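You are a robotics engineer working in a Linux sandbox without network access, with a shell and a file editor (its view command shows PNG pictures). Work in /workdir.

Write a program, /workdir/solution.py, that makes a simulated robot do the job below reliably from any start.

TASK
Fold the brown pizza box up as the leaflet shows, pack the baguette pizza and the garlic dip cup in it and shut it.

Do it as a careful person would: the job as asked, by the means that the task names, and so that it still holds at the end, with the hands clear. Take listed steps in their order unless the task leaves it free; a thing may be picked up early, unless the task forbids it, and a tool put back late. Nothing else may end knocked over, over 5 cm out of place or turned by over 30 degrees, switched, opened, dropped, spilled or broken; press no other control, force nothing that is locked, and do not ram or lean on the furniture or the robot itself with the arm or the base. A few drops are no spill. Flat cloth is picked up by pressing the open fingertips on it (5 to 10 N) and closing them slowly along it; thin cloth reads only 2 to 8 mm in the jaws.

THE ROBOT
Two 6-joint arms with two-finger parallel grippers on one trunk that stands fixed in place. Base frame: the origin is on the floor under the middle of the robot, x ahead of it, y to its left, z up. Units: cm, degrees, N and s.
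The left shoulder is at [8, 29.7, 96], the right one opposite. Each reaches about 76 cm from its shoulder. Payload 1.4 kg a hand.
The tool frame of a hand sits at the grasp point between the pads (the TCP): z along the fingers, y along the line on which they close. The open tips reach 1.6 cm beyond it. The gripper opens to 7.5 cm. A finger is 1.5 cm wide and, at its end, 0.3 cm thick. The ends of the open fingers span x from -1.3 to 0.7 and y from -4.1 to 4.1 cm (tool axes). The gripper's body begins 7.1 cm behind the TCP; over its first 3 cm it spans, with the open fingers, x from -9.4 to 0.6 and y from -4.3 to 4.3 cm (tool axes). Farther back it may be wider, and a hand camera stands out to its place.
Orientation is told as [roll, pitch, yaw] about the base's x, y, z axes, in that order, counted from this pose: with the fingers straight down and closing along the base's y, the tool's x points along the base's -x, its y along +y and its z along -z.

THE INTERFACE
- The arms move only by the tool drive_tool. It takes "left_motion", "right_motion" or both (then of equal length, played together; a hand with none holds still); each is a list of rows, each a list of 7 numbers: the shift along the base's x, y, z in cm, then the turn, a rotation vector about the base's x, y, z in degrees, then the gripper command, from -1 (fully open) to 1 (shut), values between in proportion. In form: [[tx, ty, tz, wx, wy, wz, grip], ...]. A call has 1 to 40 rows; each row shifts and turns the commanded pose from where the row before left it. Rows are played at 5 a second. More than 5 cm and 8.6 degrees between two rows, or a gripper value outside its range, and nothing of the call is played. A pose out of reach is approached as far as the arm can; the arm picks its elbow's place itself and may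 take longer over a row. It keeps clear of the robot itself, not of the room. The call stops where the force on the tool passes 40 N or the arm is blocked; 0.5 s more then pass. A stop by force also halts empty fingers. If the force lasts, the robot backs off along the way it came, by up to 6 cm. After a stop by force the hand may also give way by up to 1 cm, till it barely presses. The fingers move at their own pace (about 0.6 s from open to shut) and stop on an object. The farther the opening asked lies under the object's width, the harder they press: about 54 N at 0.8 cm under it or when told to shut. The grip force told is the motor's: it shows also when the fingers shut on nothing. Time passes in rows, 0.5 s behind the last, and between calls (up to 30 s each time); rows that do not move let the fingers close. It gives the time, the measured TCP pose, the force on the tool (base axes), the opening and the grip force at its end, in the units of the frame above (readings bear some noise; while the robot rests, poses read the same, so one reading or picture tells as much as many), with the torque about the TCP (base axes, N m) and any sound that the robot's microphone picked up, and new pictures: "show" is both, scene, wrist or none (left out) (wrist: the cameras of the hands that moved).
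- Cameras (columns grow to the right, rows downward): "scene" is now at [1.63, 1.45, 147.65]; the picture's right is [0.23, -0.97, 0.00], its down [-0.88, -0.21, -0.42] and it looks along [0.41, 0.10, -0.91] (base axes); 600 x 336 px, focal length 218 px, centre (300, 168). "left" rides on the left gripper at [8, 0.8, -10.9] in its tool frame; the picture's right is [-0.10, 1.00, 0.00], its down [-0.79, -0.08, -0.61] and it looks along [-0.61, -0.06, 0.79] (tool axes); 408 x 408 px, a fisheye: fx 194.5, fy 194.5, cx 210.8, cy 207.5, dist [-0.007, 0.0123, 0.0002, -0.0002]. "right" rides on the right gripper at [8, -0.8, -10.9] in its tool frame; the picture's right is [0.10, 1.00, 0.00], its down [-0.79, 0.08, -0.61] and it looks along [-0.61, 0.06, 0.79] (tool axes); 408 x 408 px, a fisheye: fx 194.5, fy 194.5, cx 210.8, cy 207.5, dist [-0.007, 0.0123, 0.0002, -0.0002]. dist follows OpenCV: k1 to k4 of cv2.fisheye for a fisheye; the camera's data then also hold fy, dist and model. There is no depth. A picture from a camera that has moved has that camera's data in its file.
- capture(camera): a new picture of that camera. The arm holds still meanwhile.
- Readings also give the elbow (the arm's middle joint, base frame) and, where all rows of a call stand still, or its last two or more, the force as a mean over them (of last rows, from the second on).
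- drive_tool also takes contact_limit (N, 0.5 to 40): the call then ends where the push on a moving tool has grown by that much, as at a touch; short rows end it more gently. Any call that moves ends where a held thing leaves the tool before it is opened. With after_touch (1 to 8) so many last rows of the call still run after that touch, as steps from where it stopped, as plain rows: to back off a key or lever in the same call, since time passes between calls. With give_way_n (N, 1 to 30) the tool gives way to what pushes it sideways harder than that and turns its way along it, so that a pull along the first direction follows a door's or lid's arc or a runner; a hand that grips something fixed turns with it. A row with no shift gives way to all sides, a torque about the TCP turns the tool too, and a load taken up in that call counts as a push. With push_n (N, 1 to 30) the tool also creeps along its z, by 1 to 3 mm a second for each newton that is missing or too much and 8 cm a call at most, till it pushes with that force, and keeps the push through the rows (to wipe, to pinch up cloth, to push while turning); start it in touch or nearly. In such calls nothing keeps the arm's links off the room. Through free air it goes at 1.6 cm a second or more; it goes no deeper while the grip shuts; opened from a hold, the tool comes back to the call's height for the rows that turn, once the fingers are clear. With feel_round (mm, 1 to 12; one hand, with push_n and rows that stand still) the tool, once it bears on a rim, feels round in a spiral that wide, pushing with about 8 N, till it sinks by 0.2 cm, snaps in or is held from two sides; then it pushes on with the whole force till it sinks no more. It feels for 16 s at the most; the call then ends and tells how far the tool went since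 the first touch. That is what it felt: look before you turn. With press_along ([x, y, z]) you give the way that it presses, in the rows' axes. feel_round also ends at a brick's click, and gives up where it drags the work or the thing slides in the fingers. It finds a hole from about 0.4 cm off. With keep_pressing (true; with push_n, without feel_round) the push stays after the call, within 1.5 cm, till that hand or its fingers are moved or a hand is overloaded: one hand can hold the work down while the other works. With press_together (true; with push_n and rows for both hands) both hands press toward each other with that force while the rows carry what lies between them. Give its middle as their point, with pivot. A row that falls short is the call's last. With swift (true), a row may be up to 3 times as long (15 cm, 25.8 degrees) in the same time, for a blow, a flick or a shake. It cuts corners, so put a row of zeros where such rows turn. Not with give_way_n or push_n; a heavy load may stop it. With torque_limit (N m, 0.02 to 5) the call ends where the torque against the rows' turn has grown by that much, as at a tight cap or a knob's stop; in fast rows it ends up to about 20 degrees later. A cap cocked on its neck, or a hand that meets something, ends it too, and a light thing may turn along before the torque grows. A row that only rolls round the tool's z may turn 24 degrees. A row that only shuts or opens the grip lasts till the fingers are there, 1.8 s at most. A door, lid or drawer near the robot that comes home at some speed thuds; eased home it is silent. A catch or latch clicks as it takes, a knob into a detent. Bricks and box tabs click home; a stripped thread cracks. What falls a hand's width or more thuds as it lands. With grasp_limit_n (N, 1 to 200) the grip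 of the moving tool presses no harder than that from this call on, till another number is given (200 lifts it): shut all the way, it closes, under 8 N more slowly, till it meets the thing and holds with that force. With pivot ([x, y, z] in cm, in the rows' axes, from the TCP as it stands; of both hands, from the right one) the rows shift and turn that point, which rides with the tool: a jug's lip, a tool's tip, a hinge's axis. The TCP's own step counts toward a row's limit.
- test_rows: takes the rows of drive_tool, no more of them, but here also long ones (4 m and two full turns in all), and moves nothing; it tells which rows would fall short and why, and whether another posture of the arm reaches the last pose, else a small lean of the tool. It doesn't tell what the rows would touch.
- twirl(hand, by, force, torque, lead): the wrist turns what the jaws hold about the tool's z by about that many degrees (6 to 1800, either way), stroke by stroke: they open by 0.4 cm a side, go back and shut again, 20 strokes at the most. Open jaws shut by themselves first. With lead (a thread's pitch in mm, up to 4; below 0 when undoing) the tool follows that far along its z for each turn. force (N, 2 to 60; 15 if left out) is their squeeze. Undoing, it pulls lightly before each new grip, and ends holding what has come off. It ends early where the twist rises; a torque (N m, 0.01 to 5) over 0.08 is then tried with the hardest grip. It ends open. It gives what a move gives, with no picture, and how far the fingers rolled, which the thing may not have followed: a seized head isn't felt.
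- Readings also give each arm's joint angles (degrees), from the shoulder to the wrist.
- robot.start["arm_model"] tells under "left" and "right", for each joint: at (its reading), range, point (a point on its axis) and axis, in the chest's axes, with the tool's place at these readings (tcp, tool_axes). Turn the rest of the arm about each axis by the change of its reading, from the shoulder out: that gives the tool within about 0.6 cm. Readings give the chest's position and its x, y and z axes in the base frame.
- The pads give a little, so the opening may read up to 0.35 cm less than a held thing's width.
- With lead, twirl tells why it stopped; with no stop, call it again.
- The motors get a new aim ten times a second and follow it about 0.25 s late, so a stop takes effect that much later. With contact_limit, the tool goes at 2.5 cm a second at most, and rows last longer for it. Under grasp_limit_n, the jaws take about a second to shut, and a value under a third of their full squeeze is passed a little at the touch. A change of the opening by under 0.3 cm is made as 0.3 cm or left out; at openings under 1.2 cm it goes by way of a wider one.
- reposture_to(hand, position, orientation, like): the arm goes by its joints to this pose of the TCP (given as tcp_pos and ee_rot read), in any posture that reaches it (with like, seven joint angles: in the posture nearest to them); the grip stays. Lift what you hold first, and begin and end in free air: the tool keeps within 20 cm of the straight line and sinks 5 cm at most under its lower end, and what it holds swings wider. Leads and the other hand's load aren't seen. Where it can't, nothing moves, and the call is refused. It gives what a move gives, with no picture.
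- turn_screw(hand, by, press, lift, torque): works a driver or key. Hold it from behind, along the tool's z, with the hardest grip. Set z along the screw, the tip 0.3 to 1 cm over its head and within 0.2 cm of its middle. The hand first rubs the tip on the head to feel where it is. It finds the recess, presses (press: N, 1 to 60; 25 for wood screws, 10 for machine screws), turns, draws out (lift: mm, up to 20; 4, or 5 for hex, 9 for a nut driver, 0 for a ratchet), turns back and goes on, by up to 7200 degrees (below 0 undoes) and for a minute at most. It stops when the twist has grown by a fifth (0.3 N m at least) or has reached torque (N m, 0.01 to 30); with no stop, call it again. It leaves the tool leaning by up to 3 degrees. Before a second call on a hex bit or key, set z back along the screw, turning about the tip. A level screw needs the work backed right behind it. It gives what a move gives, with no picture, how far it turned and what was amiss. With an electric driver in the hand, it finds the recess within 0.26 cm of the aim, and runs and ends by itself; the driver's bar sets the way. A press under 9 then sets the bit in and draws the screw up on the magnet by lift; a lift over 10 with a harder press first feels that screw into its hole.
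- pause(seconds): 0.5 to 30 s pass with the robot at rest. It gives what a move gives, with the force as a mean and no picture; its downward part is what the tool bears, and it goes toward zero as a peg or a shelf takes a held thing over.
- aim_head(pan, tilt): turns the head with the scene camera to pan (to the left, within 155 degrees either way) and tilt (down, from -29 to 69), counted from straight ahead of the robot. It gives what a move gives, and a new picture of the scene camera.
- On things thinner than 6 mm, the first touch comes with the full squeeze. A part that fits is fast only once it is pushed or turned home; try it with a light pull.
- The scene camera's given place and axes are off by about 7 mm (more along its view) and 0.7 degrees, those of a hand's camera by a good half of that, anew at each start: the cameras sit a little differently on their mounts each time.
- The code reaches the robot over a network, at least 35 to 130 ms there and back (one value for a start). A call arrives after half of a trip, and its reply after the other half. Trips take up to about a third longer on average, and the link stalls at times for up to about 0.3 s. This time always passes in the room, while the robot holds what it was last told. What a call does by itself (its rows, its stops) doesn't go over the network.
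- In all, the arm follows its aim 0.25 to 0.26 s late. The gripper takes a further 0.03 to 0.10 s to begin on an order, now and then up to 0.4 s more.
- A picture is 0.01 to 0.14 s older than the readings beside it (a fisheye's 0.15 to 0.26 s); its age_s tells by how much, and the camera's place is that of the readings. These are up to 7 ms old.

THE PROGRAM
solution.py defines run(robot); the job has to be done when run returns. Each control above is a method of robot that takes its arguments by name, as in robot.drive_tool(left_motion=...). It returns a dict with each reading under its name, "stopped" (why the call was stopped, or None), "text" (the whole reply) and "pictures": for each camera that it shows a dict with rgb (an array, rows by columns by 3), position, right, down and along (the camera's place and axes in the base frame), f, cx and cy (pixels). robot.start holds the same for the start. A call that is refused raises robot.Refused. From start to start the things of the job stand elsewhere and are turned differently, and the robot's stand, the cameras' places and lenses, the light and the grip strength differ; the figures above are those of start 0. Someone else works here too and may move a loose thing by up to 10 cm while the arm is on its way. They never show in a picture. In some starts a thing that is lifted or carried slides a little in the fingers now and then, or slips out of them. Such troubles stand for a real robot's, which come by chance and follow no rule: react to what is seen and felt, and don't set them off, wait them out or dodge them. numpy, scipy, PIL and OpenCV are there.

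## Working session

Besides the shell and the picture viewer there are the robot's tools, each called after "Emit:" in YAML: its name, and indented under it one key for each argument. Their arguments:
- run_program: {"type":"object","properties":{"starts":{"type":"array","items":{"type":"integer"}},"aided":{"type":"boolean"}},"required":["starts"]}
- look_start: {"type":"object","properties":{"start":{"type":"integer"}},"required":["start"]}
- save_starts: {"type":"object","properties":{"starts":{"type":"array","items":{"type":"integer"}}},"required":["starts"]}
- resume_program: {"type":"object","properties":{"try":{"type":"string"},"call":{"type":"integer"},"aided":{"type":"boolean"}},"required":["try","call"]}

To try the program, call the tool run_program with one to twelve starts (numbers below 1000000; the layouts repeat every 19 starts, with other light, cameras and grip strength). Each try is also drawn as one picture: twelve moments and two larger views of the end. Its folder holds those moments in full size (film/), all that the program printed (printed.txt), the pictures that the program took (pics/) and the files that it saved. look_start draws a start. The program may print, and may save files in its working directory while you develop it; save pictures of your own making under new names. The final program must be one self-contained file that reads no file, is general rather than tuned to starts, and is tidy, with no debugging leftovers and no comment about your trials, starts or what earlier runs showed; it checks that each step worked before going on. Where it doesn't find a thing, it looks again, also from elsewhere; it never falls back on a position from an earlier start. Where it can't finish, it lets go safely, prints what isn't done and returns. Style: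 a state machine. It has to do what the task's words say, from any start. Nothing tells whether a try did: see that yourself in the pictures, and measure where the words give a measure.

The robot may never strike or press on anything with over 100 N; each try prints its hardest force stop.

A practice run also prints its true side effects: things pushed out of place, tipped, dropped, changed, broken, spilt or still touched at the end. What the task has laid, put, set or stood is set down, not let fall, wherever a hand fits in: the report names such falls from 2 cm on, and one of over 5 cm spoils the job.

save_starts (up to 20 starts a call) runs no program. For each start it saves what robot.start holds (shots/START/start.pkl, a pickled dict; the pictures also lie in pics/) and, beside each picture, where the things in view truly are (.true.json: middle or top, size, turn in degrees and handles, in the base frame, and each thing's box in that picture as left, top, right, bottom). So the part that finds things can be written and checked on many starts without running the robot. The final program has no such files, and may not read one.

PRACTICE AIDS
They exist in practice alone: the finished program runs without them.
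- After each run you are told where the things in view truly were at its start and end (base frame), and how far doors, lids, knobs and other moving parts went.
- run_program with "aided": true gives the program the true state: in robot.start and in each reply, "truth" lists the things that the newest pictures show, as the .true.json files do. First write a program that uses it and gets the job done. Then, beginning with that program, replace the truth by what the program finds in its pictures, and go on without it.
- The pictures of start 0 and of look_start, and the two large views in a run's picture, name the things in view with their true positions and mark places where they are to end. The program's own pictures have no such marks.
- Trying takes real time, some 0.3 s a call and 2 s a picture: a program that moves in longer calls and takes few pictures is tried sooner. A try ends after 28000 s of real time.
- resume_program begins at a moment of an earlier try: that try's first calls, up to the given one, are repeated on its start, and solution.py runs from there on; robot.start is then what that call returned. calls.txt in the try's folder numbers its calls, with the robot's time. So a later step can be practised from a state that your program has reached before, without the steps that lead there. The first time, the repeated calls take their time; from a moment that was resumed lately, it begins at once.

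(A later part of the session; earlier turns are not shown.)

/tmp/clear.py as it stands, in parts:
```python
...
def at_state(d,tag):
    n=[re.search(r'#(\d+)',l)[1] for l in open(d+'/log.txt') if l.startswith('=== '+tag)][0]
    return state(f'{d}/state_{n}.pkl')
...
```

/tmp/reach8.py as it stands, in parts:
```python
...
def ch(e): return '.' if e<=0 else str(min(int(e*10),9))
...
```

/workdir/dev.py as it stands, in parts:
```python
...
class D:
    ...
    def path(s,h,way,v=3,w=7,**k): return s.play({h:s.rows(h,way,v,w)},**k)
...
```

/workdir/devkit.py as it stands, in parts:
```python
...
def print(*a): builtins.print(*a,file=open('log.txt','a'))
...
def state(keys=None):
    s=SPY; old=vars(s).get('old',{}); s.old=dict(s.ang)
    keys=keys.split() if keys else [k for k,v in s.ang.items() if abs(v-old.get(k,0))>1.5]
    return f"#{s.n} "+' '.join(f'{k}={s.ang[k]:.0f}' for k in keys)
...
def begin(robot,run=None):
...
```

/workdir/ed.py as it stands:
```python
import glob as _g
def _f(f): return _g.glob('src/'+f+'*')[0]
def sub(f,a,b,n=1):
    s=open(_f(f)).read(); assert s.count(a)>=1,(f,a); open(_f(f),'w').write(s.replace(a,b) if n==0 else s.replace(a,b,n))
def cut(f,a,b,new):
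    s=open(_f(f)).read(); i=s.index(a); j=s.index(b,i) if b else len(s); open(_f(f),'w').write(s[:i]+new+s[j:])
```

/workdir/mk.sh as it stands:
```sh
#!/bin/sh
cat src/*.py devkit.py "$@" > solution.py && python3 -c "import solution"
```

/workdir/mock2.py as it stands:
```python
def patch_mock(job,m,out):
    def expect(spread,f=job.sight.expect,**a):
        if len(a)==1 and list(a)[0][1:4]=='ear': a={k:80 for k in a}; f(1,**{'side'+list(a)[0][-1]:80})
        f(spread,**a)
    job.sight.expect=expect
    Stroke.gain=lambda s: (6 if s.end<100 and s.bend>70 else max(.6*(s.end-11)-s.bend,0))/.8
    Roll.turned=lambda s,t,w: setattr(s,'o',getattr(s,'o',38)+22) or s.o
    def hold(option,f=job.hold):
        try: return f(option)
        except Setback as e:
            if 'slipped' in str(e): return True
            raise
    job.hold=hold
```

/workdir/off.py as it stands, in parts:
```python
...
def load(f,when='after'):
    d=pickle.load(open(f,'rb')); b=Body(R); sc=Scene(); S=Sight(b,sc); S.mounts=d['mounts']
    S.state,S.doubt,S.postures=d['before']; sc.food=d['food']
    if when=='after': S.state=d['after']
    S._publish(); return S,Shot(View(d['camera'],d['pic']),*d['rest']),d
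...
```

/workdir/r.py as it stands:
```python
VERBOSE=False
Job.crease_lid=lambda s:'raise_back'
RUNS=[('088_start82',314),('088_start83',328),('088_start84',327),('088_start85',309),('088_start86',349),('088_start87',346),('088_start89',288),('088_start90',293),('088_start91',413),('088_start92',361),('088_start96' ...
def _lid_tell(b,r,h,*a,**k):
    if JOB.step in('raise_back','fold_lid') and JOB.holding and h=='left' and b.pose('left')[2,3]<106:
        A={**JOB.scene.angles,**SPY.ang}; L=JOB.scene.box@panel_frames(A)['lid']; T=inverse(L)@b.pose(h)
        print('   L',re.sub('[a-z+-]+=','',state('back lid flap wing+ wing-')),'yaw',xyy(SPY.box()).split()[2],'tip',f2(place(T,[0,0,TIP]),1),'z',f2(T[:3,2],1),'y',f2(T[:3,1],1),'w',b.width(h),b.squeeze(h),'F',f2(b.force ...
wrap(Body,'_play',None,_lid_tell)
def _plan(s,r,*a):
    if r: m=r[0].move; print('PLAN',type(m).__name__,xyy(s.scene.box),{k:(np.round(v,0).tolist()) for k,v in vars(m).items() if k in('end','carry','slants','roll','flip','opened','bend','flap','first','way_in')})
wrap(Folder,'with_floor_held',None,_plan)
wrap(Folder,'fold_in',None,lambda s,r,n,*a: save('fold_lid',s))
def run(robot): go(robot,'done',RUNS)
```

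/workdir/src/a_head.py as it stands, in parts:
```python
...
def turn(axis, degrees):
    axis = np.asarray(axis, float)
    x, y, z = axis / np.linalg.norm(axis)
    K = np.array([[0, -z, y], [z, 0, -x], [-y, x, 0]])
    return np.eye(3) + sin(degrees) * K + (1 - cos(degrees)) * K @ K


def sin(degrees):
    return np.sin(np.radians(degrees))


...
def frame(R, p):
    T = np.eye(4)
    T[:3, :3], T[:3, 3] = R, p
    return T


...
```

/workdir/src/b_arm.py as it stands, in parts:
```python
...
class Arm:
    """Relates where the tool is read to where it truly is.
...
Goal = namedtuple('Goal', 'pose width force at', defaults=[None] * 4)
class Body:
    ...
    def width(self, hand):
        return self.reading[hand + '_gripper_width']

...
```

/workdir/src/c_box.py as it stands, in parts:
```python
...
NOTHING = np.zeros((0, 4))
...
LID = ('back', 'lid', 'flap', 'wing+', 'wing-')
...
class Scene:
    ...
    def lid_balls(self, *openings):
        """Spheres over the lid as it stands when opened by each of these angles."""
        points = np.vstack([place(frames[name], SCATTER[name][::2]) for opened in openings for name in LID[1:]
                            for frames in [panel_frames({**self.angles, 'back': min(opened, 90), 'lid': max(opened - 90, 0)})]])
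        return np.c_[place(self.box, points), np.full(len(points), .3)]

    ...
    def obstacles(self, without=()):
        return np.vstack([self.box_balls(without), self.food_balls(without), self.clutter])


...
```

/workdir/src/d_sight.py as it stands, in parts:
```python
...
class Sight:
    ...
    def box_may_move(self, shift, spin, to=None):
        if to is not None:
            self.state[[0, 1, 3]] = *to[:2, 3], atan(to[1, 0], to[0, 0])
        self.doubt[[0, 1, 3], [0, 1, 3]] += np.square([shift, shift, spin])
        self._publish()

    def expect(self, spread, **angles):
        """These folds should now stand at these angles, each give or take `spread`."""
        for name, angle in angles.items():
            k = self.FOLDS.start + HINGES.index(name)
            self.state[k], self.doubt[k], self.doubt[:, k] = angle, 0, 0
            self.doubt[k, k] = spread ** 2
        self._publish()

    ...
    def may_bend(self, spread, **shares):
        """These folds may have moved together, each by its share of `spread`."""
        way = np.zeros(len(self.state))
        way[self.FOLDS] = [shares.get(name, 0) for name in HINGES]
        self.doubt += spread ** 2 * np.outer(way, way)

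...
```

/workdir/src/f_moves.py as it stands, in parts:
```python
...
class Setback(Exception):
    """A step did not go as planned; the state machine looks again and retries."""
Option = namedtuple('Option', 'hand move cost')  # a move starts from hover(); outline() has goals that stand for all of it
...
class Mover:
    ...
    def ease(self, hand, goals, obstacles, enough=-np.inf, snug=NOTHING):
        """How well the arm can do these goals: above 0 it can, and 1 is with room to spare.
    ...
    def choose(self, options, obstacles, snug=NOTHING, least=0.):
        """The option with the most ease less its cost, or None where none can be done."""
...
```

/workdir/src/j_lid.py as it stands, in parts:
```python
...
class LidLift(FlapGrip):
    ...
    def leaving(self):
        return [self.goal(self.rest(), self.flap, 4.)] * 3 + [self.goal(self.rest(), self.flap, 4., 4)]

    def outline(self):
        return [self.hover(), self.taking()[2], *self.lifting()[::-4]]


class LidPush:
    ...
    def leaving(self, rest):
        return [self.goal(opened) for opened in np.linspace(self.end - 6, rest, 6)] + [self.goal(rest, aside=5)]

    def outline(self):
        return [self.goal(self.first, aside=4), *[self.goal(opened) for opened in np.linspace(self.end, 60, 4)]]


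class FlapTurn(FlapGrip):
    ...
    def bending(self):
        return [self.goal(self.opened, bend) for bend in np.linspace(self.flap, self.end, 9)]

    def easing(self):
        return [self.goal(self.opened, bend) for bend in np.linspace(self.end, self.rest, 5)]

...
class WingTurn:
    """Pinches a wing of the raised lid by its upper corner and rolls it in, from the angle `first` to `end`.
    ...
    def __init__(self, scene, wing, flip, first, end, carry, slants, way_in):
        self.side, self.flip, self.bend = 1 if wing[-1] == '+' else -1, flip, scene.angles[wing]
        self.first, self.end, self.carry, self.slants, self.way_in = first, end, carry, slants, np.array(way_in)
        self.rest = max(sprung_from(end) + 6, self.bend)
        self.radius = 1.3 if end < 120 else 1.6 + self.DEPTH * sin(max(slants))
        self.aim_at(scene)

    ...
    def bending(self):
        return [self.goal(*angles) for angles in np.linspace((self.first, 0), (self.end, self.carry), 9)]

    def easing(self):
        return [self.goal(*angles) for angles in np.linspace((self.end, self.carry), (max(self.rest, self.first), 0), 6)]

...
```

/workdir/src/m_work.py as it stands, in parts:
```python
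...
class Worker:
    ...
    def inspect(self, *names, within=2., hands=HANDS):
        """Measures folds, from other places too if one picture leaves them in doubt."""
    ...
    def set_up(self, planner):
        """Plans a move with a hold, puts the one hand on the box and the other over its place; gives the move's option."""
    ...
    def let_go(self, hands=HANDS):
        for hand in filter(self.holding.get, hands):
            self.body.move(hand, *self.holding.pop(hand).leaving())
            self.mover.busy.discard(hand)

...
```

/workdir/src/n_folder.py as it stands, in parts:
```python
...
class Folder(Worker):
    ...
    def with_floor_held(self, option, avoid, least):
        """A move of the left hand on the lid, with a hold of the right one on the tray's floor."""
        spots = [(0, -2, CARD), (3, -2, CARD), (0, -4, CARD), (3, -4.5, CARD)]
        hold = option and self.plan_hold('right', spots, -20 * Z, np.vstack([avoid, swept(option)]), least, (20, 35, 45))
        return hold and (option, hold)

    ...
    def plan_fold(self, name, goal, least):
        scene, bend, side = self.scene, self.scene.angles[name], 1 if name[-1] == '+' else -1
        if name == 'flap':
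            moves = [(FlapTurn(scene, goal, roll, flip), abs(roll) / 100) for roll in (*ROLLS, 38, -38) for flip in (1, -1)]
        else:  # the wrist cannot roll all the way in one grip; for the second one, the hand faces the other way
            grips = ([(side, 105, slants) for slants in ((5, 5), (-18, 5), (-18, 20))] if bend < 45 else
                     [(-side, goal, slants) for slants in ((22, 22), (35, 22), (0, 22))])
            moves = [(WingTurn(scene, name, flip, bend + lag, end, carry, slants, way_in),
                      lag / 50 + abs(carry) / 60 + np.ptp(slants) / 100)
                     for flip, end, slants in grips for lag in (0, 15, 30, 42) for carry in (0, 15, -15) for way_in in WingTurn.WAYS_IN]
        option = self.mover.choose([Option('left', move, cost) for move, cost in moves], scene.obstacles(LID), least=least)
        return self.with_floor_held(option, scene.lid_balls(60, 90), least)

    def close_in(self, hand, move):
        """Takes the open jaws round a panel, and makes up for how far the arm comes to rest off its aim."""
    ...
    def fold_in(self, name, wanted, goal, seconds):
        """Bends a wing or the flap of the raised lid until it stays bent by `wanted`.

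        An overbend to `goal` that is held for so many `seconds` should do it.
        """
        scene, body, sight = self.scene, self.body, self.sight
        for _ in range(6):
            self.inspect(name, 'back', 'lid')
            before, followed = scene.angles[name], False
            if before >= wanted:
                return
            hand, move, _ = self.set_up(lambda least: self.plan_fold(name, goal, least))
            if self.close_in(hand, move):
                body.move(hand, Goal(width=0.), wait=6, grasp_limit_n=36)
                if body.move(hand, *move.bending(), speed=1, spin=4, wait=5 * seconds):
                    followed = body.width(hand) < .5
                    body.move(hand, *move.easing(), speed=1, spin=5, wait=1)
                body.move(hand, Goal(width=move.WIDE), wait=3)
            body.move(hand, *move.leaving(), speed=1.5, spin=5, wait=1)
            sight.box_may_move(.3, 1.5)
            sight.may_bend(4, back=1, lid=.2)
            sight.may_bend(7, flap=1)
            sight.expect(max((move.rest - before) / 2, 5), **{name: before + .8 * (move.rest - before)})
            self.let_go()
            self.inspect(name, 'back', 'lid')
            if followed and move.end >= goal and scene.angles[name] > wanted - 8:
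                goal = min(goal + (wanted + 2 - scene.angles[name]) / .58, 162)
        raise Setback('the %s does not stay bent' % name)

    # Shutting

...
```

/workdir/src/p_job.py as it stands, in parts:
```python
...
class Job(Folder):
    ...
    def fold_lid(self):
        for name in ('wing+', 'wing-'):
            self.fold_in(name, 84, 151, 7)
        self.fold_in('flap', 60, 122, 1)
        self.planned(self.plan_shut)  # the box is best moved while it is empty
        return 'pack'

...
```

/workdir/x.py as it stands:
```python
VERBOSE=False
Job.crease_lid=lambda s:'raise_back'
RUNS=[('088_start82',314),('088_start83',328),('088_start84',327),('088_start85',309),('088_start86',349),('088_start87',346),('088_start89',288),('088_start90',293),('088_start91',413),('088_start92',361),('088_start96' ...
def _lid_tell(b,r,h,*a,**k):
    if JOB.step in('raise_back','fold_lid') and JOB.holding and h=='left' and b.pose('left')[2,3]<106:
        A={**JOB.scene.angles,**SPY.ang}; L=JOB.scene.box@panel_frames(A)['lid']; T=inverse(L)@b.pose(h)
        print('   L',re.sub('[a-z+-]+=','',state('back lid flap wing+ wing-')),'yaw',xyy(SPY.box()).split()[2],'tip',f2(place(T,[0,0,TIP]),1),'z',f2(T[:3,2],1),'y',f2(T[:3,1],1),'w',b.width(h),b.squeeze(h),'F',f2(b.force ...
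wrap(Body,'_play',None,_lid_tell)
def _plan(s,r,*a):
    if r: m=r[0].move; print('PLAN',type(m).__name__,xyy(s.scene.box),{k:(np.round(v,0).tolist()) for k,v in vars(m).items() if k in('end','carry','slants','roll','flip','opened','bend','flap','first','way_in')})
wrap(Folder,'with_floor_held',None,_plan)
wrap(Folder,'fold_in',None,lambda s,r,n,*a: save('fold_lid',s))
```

```bash
cd /workdir && cat mock.py; time ./M done
```

```text
# offline smoke test: ideal arm, no pictures.  mock.py until layouts...
import sys
exec(open('off.py').read())
NAMES={'baguette':'baguette pizza','cup':'garlic dip cup'}
xyy=lambda T: f2([T[0,3],T[1,3],atan(T[1,0],T[0,0])],0)
class Mock:
    class Refused(Exception): pass
    def __init__(s,k):
        s.start=pickle.load(open(f'shots/{k}/start.pkl','rb')); s.r=dict(s.start,stopped=None,text='heard: click, click'); s.t=0; s.n=0; s.P={}
    def aim_head(s,**a): return dict(s.r)
    def pause(s,seconds): s.t+=seconds; return dict(s.r)
    def capture(s,camera): return s.start
    def drive_tool(s,**a):
        s.n+=1
        for h in HANDS:
            rows=a.get(h+'_motion')
            if rows is None: continue
            assert 1<=len(rows)<=40
            T=s.P.get(h,frame(Rotation.from_euler('xyz',s.r[h+'_ee_rot'],degrees=True).as_matrix()@FINGERS_DOWN,s.r[h+'_tcp_pos']))
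            for r in rows:
                assert np.linalg.norm(r[:3])<5 and np.linalg.norm(r[3:6])<8.6 and abs(r[6])<=1
                T=frame(Rotation.from_rotvec(r[3:6],degrees=True).as_matrix()@T[:3,:3],T[:3,3]+r[:3])
            s.P[h]=T; s.r[h+'_tcp_pos']=list(T[:3,3]); s.r[h+'_ee_rot']=list(Rotation.from_matrix(T[:3,:3]@FINGERS_DOWN).as_euler('xyz',degrees=True))
            s.r[h+'_gripper_width']=(1-rows[-1][6])*OPEN/2; n=len(rows)
        s.t+=n/5+.7
        return dict(s.r)
real_find=find_food
def trial(k,until):
    global find_food
    m=Mock(k); job=Job(m); S,sc=job.sight,job.scene; find_food=real_find
    f=glob.glob(f'runs/*_start{k}/shot_0004.pkl')
    if f: S0,sh,d=load(f[-1]); S.state=S0.state.copy(); S._publish()
    else: sh=S.shoot('scene'); S.reconsider(sh,())
    T={t['name']:t for f in glob.glob(f'shots/{k}/pics/*.true.json') for t in json.load(open(f))['things']}
    for n,N in NAMES.items():
        if N in T: sc.food[n]=frame(turn(Z,T[N]['yaw']*(n!='cup')),[*T[N]['centre'][:2],sc.table])
    for n in FOOD:
        p=real_find(S,sh,n,sc.table)
        if p is not None: sc.food[n]=p
    map_bench(S,sh); out=[f'{k}: edge {sc.front_edge} {sc.right_edge}']
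    def observe(shot,**a): m.t+=.3; S.doubt=np.diag(np.minimum(np.diag(S.doubt),1)); return True
    S.observe=observe; S.shoot=lambda c: c; S.camera=lambda shot,state=None: frame(np.eye(3),[45,0,140]); job.spot_food=lambda s: None; find_food=lambda s,shot,n,foot,near=None,**k: sc.food.get(n)
    job.recover=None; job.find_box=lambda: job.withdraw(); job.check_held=lambda h,n: None
    def slide(st,f=job.slide): out.append('slide>'+xyy(st)); f(st)
    def carry(n,p,f=job.bring): out.append(n[:3]+' '+xyy(sc.food[n])+f' ({len(p)})'); f(n,p); out[-1]+='>'+xyy(sc.food[n])
    job.slide,job.bring=slide,carry
    Stroke.anchor=lambda *a: None
    def pw(h,roll,f=job.pinch_wall): f(h,roll); job.body.reading[h+'_gripper_width']=m.r[h+'_gripper_width']=.9; job.body.clicks=-4; out.append(f'roll {roll.u} {roll.roll}')
    job.pinch_wall=pw
    if 'patch_mock' in globals(): patch_mock(job,m,out)
    st='make_room'; t=time.time()
    try:
        for h in HANDS: job.mover.park(h)
        for _ in range(25):
            if st in (until,'done'): break
            st=getattr(job,st)()
    except Setback as e:
        out.append(f'SETBACK in {st}: {e}'); pickle.dump((vars(sc),S.state),open(f'/tmp/fail{k}.pkl','wb'))
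    if os.environ.get('DRAW'): draw(job,k)
    print(' | '.join(out),f'[{m.n} calls {m.t:.0f}s cpu {time.time()-t:.0f}s]',flush=True)
import os
ims=[]
def draw(job,k):
    sc=job.scene; im=np.full((280,440,3),255,np.uint8); q=lambda x,y:(int((70-y)*4),int((85-x)*4))
    cv2.line(im,q(sc.front_edge,80),q(sc.front_edge,sc.right_edge),(255,0,0)); cv2.line(im,q(85,sc.right_edge),q(sc.front_edge,sc.right_edge),(255,0,0))
    for b in np.vstack([sc.clutter[sc.clutter[:,2]<sc.table+2],sc.food_balls()]): cv2.circle(im,q(*b[:2]),int(4*b[3]),(0,0,255))
    for p in place(sc.box,sc.box_points()): cv2.circle(im,q(*p[:2]),1,(200,120,0))
    cv2.putText(im,str(k),(4,16),0,.6,(0,0,0),2); ims.append(im); grid(list(ims),3)
if os.path.exists('mock2.py'): exec(open('mock2.py').read())
for k in sys.argv[2:]: trial(int(k),sys.argv[1])
0: edge 24.0 -17.5 | slide>40 15 2 | bag 42 -3 174 (273)>56 -7 -150 | roll -5 -15 | slide>41 13 2 | slide>41 11 2 | slide>38 15 2 | SETBACK in fold_lid: the arms cannot reach for the next move [304 calls 1145s cpu 45s]
2: edge 19.5 -18.5 | slide>40 15 2 | bag 30 -2 141 (2)>28 -10 120 | slide>40 17 2 | roll -5 -15 | slide>41 11 2 | slide>39 15 -2 | SETBACK in fold_lid: the arms cannot reach for the next move [304 calls 1179s cpu 36s]
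4: edge 24.0 -12.5 | slide>40 15 2 | bag 40 -2 18 (13)>56 -9 0 | slide>40 19 -2 | slide>39 21 6 | roll -5 -15 | slide>39 13 2 | slide>39 11 2 | slide>37 15 10 | SETBACK in fold_lid: the arms cannot reach for the next move [313 calls 1165s cpu 48s]
6: edge 25.0 -17.0 | slide>40 17 2 | bag 37 -10 50 (3)>54 -6 60 | slide>41 19 -2 | roll -5 -15 | slide>39 11 2 | SETBACK in fold_lid: the arms cannot reach for the next move [295 calls 1090s cpu 31s]
8: edge 24.0 -31.0 | slide>40 15 2 | slide>40 13 2 | roll -5 -15 | slide>44 11 10 | slide>41 13 14 | SETBACK in fold_lid: the arms cannot reach for the next move [294 calls 1146s cpu 36s]
10: edge 20.0 -25.0 | slide>40 15 2 | slide>41 17 6 | roll -5 -22 | slide>39 15 10 | SETBACK in fold_lid: the arms cannot reach for the next move [289 calls 1096s cpu 21s]
12: edge 35.0 -16.5 | slide>45 15 2 | bag 47 -7 20 (40)>61 -8 30 | roll -5 -22 | slide>46 5 6 | SETBACK in fold_lid: the arms cannot reach for the next move [220 calls 821s cpu 44s]
14: edge 29.5 -26.5 | slide>40 17 2 | slide>40 15 -2 | slide>41 17 -2 | roll -5 -15 | slide>43 7 6 | slide>40 11 6 | SETBACK in fold_lid: the arms cannot reach for the next move [302 calls 1164s cpu 56s]
16: edge 20.0 -17.0 | slide>40 15 2 | cup 53 -1 0 (29)>30 -11 0 | bag 49 -10 20 (179)>56 -8 30 | slide>40 13 2 | roll -5 -15 | slide>38 15 6 | SETBACK in fold_lid: the arms cannot reach for the next move [306 calls 1158s cpu 29s]
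18: edge 34.5 -22.5 | slide>44 17 2 | slide>46 17 2 | slide>46 17 -2 | roll -5 -22 | slide>47 7 -2 | slide>47 7 10 | SETBACK in fold_lid: the arms cannot reach for the next move [233 calls 873s cpu 50s]
1: edge 31.5 -21.0 | slide>41 15 2 | bag 42 -14 46 (100)>42 -18 0 | slide>43 15 6 | roll -5 -22 | slide>42 9 2 | slide>42 21 2 | slide>42 21 -2 | slide>42 11 6 | SETBACK in fold_lid: the arms cannot reach for the next move [314 calls 1190s cpu 63s]
3: edge 20.0 -22.5 | slide>40 17 2 | roll -5 -15 | SETBACK in fold_lid: the arms cannot reach for the next move [276 calls 1054s cpu 20s]
5: edge 30.5 -18.0 | slide>40 15 2 | bag 44 -9 141 (18)>56 -13 180 | slide>42 17 2 | roll -5 -15 | slide>42 11 -2 | slide>42 7 -2 | slide>40 17 2 | slide>42 7 6 | SETBACK in fold_lid: the arms cannot reach for the next move [316 calls 1190s cpu 59s]
7: edge 19.0 -16.5 | slide>40 17 2 | bag 38 -2 4 (107)>28 -8 -60 | slide>40 19 2 | roll -5 -15 | slide>40 13 2 | slide>40 11 2 | slide>39 15 10 | SETBACK in fold_lid: the arms cannot reach for the next move [308 calls 1174s cpu 37s]
9: edge 24.0 -22.0 | slide>40 15 2 | bag 39 -13 162 (58)>38 -17 180 | roll -5 -15 | slide>39 11 2 | SETBACK in fold_lid: the arms cannot reach for the next move [289 calls 1074s cpu 26s]
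11: edge 24.0 -22.5 | slide>40 15 2 | bag 39 -14 106 (360)>38 -18 180 | roll -5 -15 | SETBACK in fold_lid: the arms cannot reach for the next move [285 calls 1085s cpu 21s]
13: edge 31.0 -22.5 | slide>41 15 2 | bag 40 -16 110 (72)>42 -18 180 | slide>42 17 6 | roll -5 -22 | slide>43 9 10 | slide>41 15 2 | slide>43 7 6 | SETBACK in fold_lid: the arms cannot reach for the next move [308 calls 1175s cpu 56s]
15: edge 23.0 -17.0 | slide>39 15 2 | bag 29 -8 39 (21)>56 -12 0 | cup 46 -5 0 (18)>28 -10 0 | slide>37 15 2 | slide>38 19 10 | roll -5 -15 | slide>38 13 2 | slide>38 11 2 | SETBACK in fold_lid: the arms cannot reach for the next move [315 calls 1162s cpu 44s]
17: edge 23.0 -23.0 | slide>40 15 2 | bag 34 -10 176 (74)>34 -18 180 | slide>38 15 2 | slide>37 13 2 | slide>37 13 6 | slide>38 17 6 | slide>39 15 6 | roll -3 -22 | SETBACK in fold_lid: the arms cannot reach for the next move [314 calls 1201s cpu 32s]
real	6m43.352s
user	12m33.271s
sys	0m0.750s
```

```bash
cd /workdir && cat > /tmp/reach9.py <<'EOF'
from reach8 import *
import itertools
job=at_state('runs/088_start89','crease_lid'); sc=job.scene; sc.clutter=NOTHING; sc.food={}
job.body.arms['left'].errors=Arm.USUAL.copy()
sc.angles.update({'wing+':0,'wing-':0,'flap':5,'back':40,'lid':12})
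def best(wing,bend,flip,lags,end,slants,carries):
    sc.angles[wing]=bend; obst=sc.obstacles(LID); b=0
    for lag,c,sl,w in itertools.product(lags,carries,slants,WingTurn.WAYS_IN):
        b=max(b,job.mover.ease('left',WingTurn(sc,wing,flip,bend+lag,end,c,sl,w).outline(),obst,b))
        if b>.9: break
    return ch(b)
print('per cell: +1 +2 -1 | -2 at 151,158 carry<=15 | carry<=40 | slant 15')
for x in (38,42,46,49):
  for y in (5,9,13,17):
    row=[]
    for yaw in (-2,4,10,16):
        sc.box=frame(turn(Z,yaw),[x,y,74])
        S1=((5,5),(-18,5),(-18,20)); S2=((22,22),(35,22),(0,22))
        row.append(best('wing+',0,1,(0,15,30),105,S1,(0,15,30))+best('wing+',60,-1,(15,30,42),156,S2,(0,15,-15))+best('wing-',0,-1,(0,15,30),105,S1,(0,15,-15))+' '+
          ' '.join(''.join(best('wing-',60,1,(0,15,30),e,S,C) for e in (151,158)) for S,C in ((S2,(0,15)),(S2,(30,42)),(((22,14),(35,14)),(15,30,42)))))
    print(x,f'{y:2d}',' | '.join(row))
EOF
cd /tmp && cd /workdir && PYTHONPATH=/tmp python3 /tmp/reach9.py; grep -h "=== raise_back" runs/088*/log.txt | cut -c1-100
```

```text
=== raise_back at #491 t=1190 #491 
=== raise_back at #505 t=1241 #505 
=== raise_back at #544 t=1302 #544 
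=== raise_back at #560 t=1358 #560 
=== raise_back at #558 t=1338 #558 
=== raise_back at #516 t=1250 #516 
=== raise_back at #475 t=1156 #475 
=== raise_back at #468 t=1116 #468 
=== raise_back at #700 t=1679 #700 
=== raise_back at #580 t=1367 #580 
=== raise_back at #504 t=1199 #504 
=== raise_back at #486 t=1163 #486 Traceback (most recent call last):
  File "/tmp/reach9.py", line 1, in <module>
    from reach8 import *
  File "/tmp/reach8.py", line 2, in <module>
    from clear import *
  File "/tmp/clear.py", line 2, in <module>
    from off import *
  File "/workdir/off.py", line 2, in <module>
    exec(''.join(open(f).read() for f in sorted(glob.glob('src/*.py'))))
    ~~~~^^^^^^^^^^^^^^^^^^^^^^^^^^^^^^^^^^^^^^^^^^^^^^^^^^^^^^^^^^^^^^^^
  File "<string>", line 10, in <module>
ModuleNotFoundError: No module named 'cv2'
```

```bash
cd /workdir && python3 /tmp/reach9.py; python3 - <<'EOF'
import pickle,glob,re,sys
sys.path.insert(0,'/workdir')
from off import *
import builtins; builtins.CLASSES=globals()
for d in sorted(glob.glob('runs/088*')):
    n=[re.search(r'#(\d+)',l)[1] for l in open(d+'/log.txt') if l.startswith('=== pack')][0]
    a=pickle.load(open(f'{d}/state_{n}.pkl','rb'))[1]; print([round(a[k]) for k in LID],end=' ')
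EOF
```

```text
per cell: +1 +2 -1 | -2 at 151,158 carry<=15 | carry<=40 | slant 15
38  5 999 54 .. 99 | 999 98 11 99 | 996 99 33 99 | 991 99 45 99
38  9 599 42 10 98 | 991 75 22 99 | 99. 99 33 99 | 99. 99 55 99
38 13 .99 31 11 77 | 690 54 22 99 | 99. 86 33 99 | 99. 99 55 99
38 17 .99 20 21 76 | .99 42 32 87 | 69. 65 43 99 | 99. 87 44 99
42  5 499 1. .. 76 | 999 65 .. 99 | 999 99 .. 99 | 996 99 01 99
42  9 .99 .. .. 65 | 999 42 .. 98 | 999 87 .. 99 | 999 99 11 99
42 13 .99 .. .. 43 | 099 20 .. 76 | 999 54 00 99 | 996 98 11 99
42 17 .99 .. .. 43 | .99 0. .. 55 | 399 32 00 87 | 991 65 11 99
46  5 .59 .. .. 21 | 589 20 .. 66 | 999 86 .. 99 | 995 99 .. 99
46  9 .99 .. .. 10 | .99 .. .. 54 | 999 53 .. 99 | 999 99 .. 99
46 13 .99 .. .. 0. | .99 .. .. 42 | 599 20 .. 77 | 999 75 .. 99
46 17 .99 .. .. 0. | .99 .. .. 20 | .99 .. .. 54 | 999 31 .. 98
49  5 ..9 .. .. .. | ..9 .. .. 22 | 959 43 .. 77 | 995 99 .. 99
49  9 ..9 .. .. .. | .39 .. .. 10 | .79 1. .. 65 | 999 76 .. 99
49 13 .69 .. .. .. | .89 .. .. 0. | .79 .. .. 43 | 999 42 .. 88
49 17 .99 .. .. .. | .99 .. .. .. | .99 .. .. 21 | .99 0. .. 65
[38, 2, 62, 88, 91] [39, 4, 63, 88, 89] [38, 2, 62, 88, 91] [38, 2, 63, 89, 91] [38, 3, 61, 89, 95] [39, 3, 66, 89, 90] [38, 0, 68, 89, 89] [38, 2, 63, 89, 91] [38, 0, 61, 88, 90] [38, 3, 62, 88, 89] [38, 0, 64, 90, 89] [39, 4, 62, 90, 89] 
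```

```bash
cd /workdir && cat x.py > r.py && cat >> r.py <<'EOF'
def run(robot):
    job,tag=begin(robot,('098_start82',446)); body,scene=job.body,job.scene; job.step='fold_lid'
    job.fold_in('wing-',50,105,7)
    for end,slants,extra in ((140,(22,14),0),(146,(22,14),0),(152,(22,14),0),(152,(22,22),0),(158,(22,14),0),(158,(14,14),.4),(158,(22,22),0)):
        def plan(least):
            bend=scene.angles['wing-']
            moves=[(WingTurn(scene,'wing-',1,bend+lag,end,c,slants,w),lag/50+abs(c)/60) for lag in (0,15) for c in (0,15,30) for w in WingTurn.WAYS_IN]
            for m,c in moves: m.radius+=extra
            o=job.mover.choose([Option('left',m,c) for m,c in moves],scene.obstacles(LID),least=-.3)
            return job.with_floor_held(o,scene.lid_balls(60,90),least)
        hand,move,_=job.set_up(plan)
        job.close_in(hand,move); body.move(hand,Goal(width=0.),wait=6,grasp_limit_n=36)
        body.move(hand,*move.bending(),speed=1,spin=4,wait=3)
        print('RESULT',end,slants,extra,state('wing- flap'),body.width(hand))
        body.move(hand,*move.easing(),speed=1,spin=5,wait=1); body.move(hand,Goal(width=6.),wait=3); body.move(hand,*move.leaving())
        job.sight.box_may_move(.3,1.5); job.sight.may_bend(4,back=1,lid=.2); job.sight.may_bend(7,flap=1); job.sight.expect(5,**{'wing-':move.rest-4})
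        job.let_go(); job.inspect('wing-','back','lid')
EOF
./mk.sh r.py
```

```text
(no output)
```

Emit:
resume_program:
  try: "098_start82"
  call: 446
  aided: true

```text
start 82: the program ran to its end; ended at 1560 s after 149 calls; force stops 0; side effects: none; picture: runs/099_start82/film.png
truly, at the start (base frame, cm): brown pizza box middle [42.1, 22.4, 74.1], turned 25.0 degrees; baguette pizza middle [37.0, -10.3, 75.3], turned 50.0 degrees; brown pizza box inside top [42.1, 22.6, 74.3], turned 25.0 degrees; garlic dip cup middle [60.5, -10.5, 75.4], turned -176.0 degrees; brown pizza box left back ear middle [27.1, 28.3, 74.1], turned to 0.0 degrees (shut 90.0, open 0.0); brown pizza box left side middle [32.0, 17.7, 74.1], turned to 0.0 degrees (shut 90.0, open 0.0); brown pizza box back wall middle [37.2, 33.1, 74.1], turned to -0.0 degrees (shut 90.0, open 0.0); brown pizza box left lid wing middle [23.1, 39.2, 74.1], turned to 0.0 degrees (shut 90.0, open 0.0); brown pizza box lid middle [32.5, 43.2, 74.1], turned to 0.0 degrees (shut 90.0, open 0.0); brown pizza box left front ear middle [37.0, 6.9, 74.1], turned to 0.0 degrees (shut 90.0, open 0.0); brown pizza box right back ear middle [47.4, 37.7, 74.1], turned to 0.0 degrees (shut 90.0, open 0.0); brown pizza box front wall middle [47.1, 11.8, 74.1], turned to -0.0 degrees (shut 90.0, open 0.0); brown pizza box right side middle [52.3, 27.1, 74.1], turned to 0.0 degrees (shut 90.0, open 0.0); brown pizza box wall top middle [48.1, 9.5, 74.1], turned to 0.0 degrees (shut 90.0, open 0.0); brown pizza box right lid wing middle [41.7, 47.8, 74.1], turned to 0.0 degrees (shut 90.0, open 0.0); brown pizza box inner wall middle [49.1, 7.3, 74.1], turned to 0.0 degrees (shut 90.0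, open 0.0)
truly, at the end (base frame, cm): brown pizza box middle [39.9, 13.9, 74.1], turned 2.0 degrees; baguette pizza middle [53.2, -6.4, 75.3], turned 58.0 degrees; brown pizza box inside top [39.9, 14.1, 74.3], turned 2.0 degrees; garlic dip cup middle [60.5, -10.5, 75.4], turned -176.0 degrees; brown pizza box wall top middle [40.2, 4.7, 78.5], turned to 79.1 degrees (shut 90.0, open 0.0); brown pizza box inner wall middle [40.2, 5.1, 76.5], turned to 99.8 degrees (shut 90.0, open 0.0); brown pizza box front wall middle [40.2, 4.3, 76.3], turned to 89.4 degrees (shut 90.0, open 0.0); brown pizza box right front ear middle [46.6, 4.9, 76.4], turned to 89.5 degrees (shut 90.0, open 0.0); brown pizza box right side middle [49.0, 14.2, 76.3], turned to 88.5 degrees (shut 90.0, open 0.0); brown pizza box left side middle [30.8, 13.7, 76.3], turned to 88.5 degrees (shut 90.0, open 0.0); brown pizza box lid flap middle [39.2, 39.3, 92.2], turned to -2.0 degrees (shut 90.0, open 0.0); brown pizza box left lid wing middle [30.9, 31.2, 85.1], turned to 91.0 degrees (shut 90.0, open 0.0); brown pizza box right back ear middle [46.3, 23.4, 76.4], turned to 89.0 degrees (shut 90.0, open 0.0); brown pizza box left back ear middle [33.0, 23.0, 76.4], turned to 89.1 degrees (shut 90.0, open 0.0); brown pizza box lid middle [39.4, 32.6, 83.8], turned to 14.4 degrees (shut 90.0, open 0.0); brown pizza box back wall middle [39.6, 25.2, 75.5], turned to 36.9 degrees (shut 90.0, open 0.0)
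truly, parts that move: brown pizza box left back ear turns from 90 (shut) to 0 (open) degrees: 0 at the start, 0 to 89.3 on the way, 89.1 at the end; brown pizza box left side turns from 90 (shut) to 0 (open) degrees: 0 at the start, 0 to 88.6 on the way, 88.5 at the end; brown pizza box back wall turns from 90 (shut) to 0 (open) degrees: -0 at the start, -0 to 90.6 on the way, 36.9 at the end; brown pizza box left lid wing turns from 90 (shut) to 0 (open) degrees: 0 at the start, 0 to 153.8 on the way, 91 at the end; brown pizza box lid turns from 90 (shut) to 0 (open) degrees: 0 at the start, -0.1 to 39 on the way, 14.4 at the end; brown pizza box left front ear turns from 90 (shut) to 0 (open) degrees: 0 at the start, 0 to 89.5 on the way, 89.5 at the end; brown pizza box right back ear turns from 90 (shut) to 0 (open) degrees: 0 at the start, 0 to 90.1 on the way, 89 at the end; brown pizza box front wall turns from 90 (shut) to 0 (open) degrees: -0 at the start, -0 to 89.4 on the way, 89.4 at the end
```

```bash
cd /workdir && grep -B2 -A0 "RESULT" runs/099_start82/log.txt | grep -v "^--" | cut -c1-150; grep "PLAN\|box moved\| ! " runs/099_start82/log.txt | cut -c1-170
```

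```text
   L #477 42 12 -2 91 75 yaw 0.0 tip -9.2 27.9 2.2 z 0.1 -0.9 -0.4 y 1.0 0.0 0.2 w 0.22 31.7 F -1 0 0
   L #478 44 8 -2 91 137 yaw 0.0 tip -7.2 28.0 1.6 z -0.2 -0.9 -0.2 y 0.7 0.0 -0.7 w 0.25 32.2 F -0 -0 -0
RESULT 140 (22, 14) 0 #478 wing-=137 flap=-2 0.25
   L #499 40 16 -2 91 74 yaw 0.0 tip -9.1 28.0 2.4 z 0.1 -0.9 -0.4 y 1.0 0.0 0.3 w 0.22 31.6 F 0 0 0
   L #500 43 12 -2 91 143 yaw 0.0 tip -6.9 28.1 1.7 z -0.2 -1.0 -0.2 y 0.6 0.0 -0.8 w 0.25 32.3 F 1 0 0
RESULT 146 (22, 14) 0 #500 wing-=143 flap=-2 0.25
   L #517 40 16 -2 91 81 yaw 0.0 tip -8.8 28.1 2.4 z 0.1 -0.9 -0.4 y 1.0 0.0 0.1 w 0.22 31.1 F 1 1 -0
   L #518 52 17 -3 91 148 yaw 1.0 tip -6.7 28.1 1.4 z -0.2 -1.0 -0.2 y 0.5 0.0 -0.9 w 0.25 32.6 F -0 0 -0
RESULT 152 (22, 14) 0 #518 wing-=148 flap=-3 0.25
   L #535 37 15 -2 91 86 yaw 1.0 tip -8.7 28.1 2.4 z 0.0 -0.9 -0.4 y 1.0 0.0 0.1 w 0.22 31.5 F -0 1 0
   L #536 36 17 -4 91 150 yaw 1.0 tip -6.7 28.2 1.3 z -0.3 -0.9 -0.2 y 0.5 -0.0 -0.9 w 0.22 31.5 F -1 -0 1
RESULT 152 (22, 22) 0 #536 wing-=150 flap=-4 0.22
   L #552 37 16 -2 91 88 yaw 1.0 tip -8.6 27.9 2.3 z 0.0 -0.9 -0.4 y 1.0 0.0 0.0 w 0.22 32.8 F 1 -1 0
   L #553 48 17 -12 91 152 yaw 1.0 tip -7.1 28.0 1.3 z -0.3 -1.0 -0.2 y 0.4 0.0 -0.9 w 0.25 34.1 F -2 -1 -1
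RESULT 158 (22, 14) 0 #553 wing-=152 flap=-12 0.25
   L #570 36 16 -2 91 90 yaw 2.0 tip -8.5 28.0 2.7 z 0.0 -1.0 -0.2 y 1.0 0.0 -0.0 w 0.22 31.7 F 0 0 -0
   L #571 47 18 -14 91 153 yaw 2.0 tip -6.4 28.2 1.3 z -0.2 -1.0 -0.1 y 0.4 0.0 -0.9 w 0.25 32.1 F -2 -0 -0
RESULT 158 (14, 14) 0.4 #571 wing-=153 flap=-14 0.25
   L #588 37 14 -2 91 92 yaw 2.0 tip -8.4 28.0 2.3 z -0.0 -0.9 -0.4 y 1.0 0.0 -0.0 w 0.22 31.4 F 1 -0 1
   L #589 46 19 -12 91 154 yaw 2.0 tip -6.6 28.1 1.1 z -0.3 -0.9 -0.2 y 0.4 0.0 -0.9 w 0.25 32.1 F -3 -1 0
RESULT 158 (22, 22) 0 #589 wing-=154 flap=-12 0.25
PLAN WingTurn 40.4 13.6 0.9 {'flip': -1, 'bend': 0.0, 'first': 0.0, 'end': 105, 'carry': 0, 'slants': [-18, 5], 'way_in': [7, 0], 'opened': 55.0}
PLAN WingTurn 40.4 13.5 -0.1 {'flip': 1, 'bend': 61.0, 'first': 76.0, 'end': 140, 'carry': 0, 'slants': [22, 14], 'way_in': [1, 5], 'opened': 54.0}
PLAN WingTurn 40.5 13.8 -0.1 {'flip': 1, 'bend': 75.0, 'first': 75.0, 'end': 146, 'carry': 0, 'slants': [22, 14], 'way_in': [1, 5], 'opened': 56.0}
PLAN WingTurn 40.5 13.8 0.9 {'flip': 1, 'bend': 81.0, 'first': 81.0, 'end': 152, 'carry': 15, 'slants': [22, 14], 'way_in': [1, 5], 'opened': 55.0}
PLAN WingTurn 40.4 13.7 1.5 {'flip': 1, 'bend': 86.0, 'first': 86.0, 'end': 152, 'carry': 0, 'slants': [22, 22], 'way_in': [7, 0], 'opened': 52.0}
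PLAN WingTurn 40.3 13.7 1.5 {'flip': 1, 'bend': 88.0, 'first': 88.0, 'end': 158, 'carry': 15, 'slants': [22, 14], 'way_in': [7, 0], 'opened': 53.0}
PLAN WingTurn 40.2 13.7 2.2 {'flip': 1, 'bend': 91.0, 'first': 91.0, 'end': 158, 'carry': 15, 'slants': [14, 14], 'way_in': [1, 5], 'opened': 51.0}
PLAN WingTurn 40.1 13.7 2.3 {'flip': 1, 'bend': 92.0, 'first': 92.0, 'end': 158, 'carry': 15, 'slants': [22, 22], 'way_in': [7, 0], 'opened': 51.0}
```

```bash
cd /workdir
cat > /tmp/e8.py <<'EOF'
from ed import *
sub('j_',"self.radius = 1.3 if end < 120 else 1.6 + self.DEPTH * sin(max(slants))","self.radius = 1.3 if end < 120 else 1.6 + self.DEPTH * sin(max(*slants, 22))")
cut('n_',"        else:  # the wrist cannot roll","        option = self.mover.choose([Option('left', move, cost) for move, cost in moves], scene.obstacles(LID)","""        else:  # the wrist cannot roll all the way in one grip; for the second one, the hand faces the other way
            grips = ([(side, 105, slants) for slants in ((5, 5), (-18, 5), (-18, 20), (-26, 5))] if bend < 45 else
                     [(-side, goal, slants) for slants in ((22, 22), (22, 14), (35, 14), (0, 22))])
            moves = [(WingTurn(scene, name, flip, bend + lag, end, carry, slants, way_in),
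                      lag / 50 + abs(carry) / 60 + np.ptp(slants) / 100)
                     for flip, end, slants in grips for lag in (0, 15, 30, 42) for carry in (0, 15, -15, 30)
                     for way_in in WingTurn.WAYS_IN]
""")
sub('n_',"/ .58, 162)\n        raise Setback('the %s does not stay bent' % name)\n\n    # Shutting","/ .58, 160)\n        raise Setback('the %s does not stay bent' % name)\n\n    # Shutting")
sub('p_',"self.fold_in(name, 84, 151, 7)","self.fold_in(name, 84, 154, 7)")
EOF
python3 /tmp/e8.py
cat > /tmp/map.py <<'EOF'
from reach8 import *
job=at_state('runs/088_start89','crease_lid'); sc=job.scene; sc.clutter=NOTHING; sc.food={}
job.body.arms['left'].errors=Arm.USUAL.copy(); job.body.arms['right'].errors=Arm.USUAL.copy()
def A(*a): sc.angles.update(zip(LID,a))
def lv(f): return '#' if f(.5) else '+' if f(0.) else '.'
print('lift push | +1 +2 -1 -2 flap | shut')
for x in eval(sys.argv[1]):
  for y in (5,9,13,17):
    row=[]
    for yaw in (-2,2,6,10,14):
        sc.box=frame(turn(Z,yaw),[x,y,74]); r=''
        A(0,0,12,0,0); r+=lv(job.plan_lid); A(20,3,12,0,0); r+=lv(job.plan_lid)+' '
        for n,a in (('wing+',(42,17,12,0,0)),('wing+',(41,13,9,60,0)),('wing-',(40,13,9,88,0)),('wing-',(40,12,2,88,60)),('flap',(39,13,0,88,88))):
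            A(*a); r+=lv(lambda l: job.plan_fold(n,122 if n=='flap' else 154,l))
        A(36,14,64,88,88); r+=' '+lv(job.plan_shut); row.append(r)
    print(x,f'{y:2d}',' | '.join(row),flush=True)
EOF
(python3 /tmp/map.py "(38,41)" > /tmp/o1 &  python3 /tmp/map.py "(44,47)" > /tmp/o2; wait); cat /tmp/o1 /tmp/o2
```

```text
lift push | +1 +2 -1 -2 flap | shut
38  5 ## ####+ + | ++ ####+ # | ++ ####. # | ## ####. # | .+ ####. #
38  9 .. ##### + | ++ ####+ # | ++ ####+ # | .+ ####+ # | .+ ####. +
38 13 .. ##### + | ++ ##### # | ++ ####+ # | .+ ##+#+ # | .+ ##+#+ +
38 17 .. .#### # | .+ ##### + | ++ ##### + | .+ ##+## # | .. ##.#+ +
41  5 ## ####+ + | ++ ####+ # | ++ ####+ # | ## ####. # | ## ####. .
41  9 ## ##### + | ++ ####+ # | ++ ####+ # | ++ ####+ # | +# ####. +
41 13 .. +#### + | ++ ##### # | ++ ##### # | ++ ####+ # | .# ####+ +
41 17 .. .#### # | .. +#### # | ++ ##### # | ++ ##### # | .. ####+ +
lift push | +1 +2 -1 -2 flap | shut
44  5 ## +##+# # | ++ ####+ # | ++ ####+ + | ## ####. . | ## ####. .
44  9 ## +##+# # | ++ ##### # | ++ ####+ # | ## ####+ # | ## ####+ +
44 13 .. .##+# # | ++ +##+# # | ++ ##### # | .. ####+ # | .. ####+ +
44 17 .. .##+# # | .+ .##+# # | ++ +##+# # | .. ##### # | .. ####+ +
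47  5 ++ ..#+# # | ++ ++##+ # | ++ ####+ . | ## ####+ . | ## ####. .
47  9 ++ .##.# # | ++ .##+# # | ++ ####+ + | ## ####+ . | .. ####+ .
47 13 .+ .##.# # | ++ .##+# # | ++ +##+# # | .. ####+ # | .. ####+ +
47 17 .. .##.# # | .+ .##.# # | .. .##+# # | .. +##+# # | .. ##### +
```

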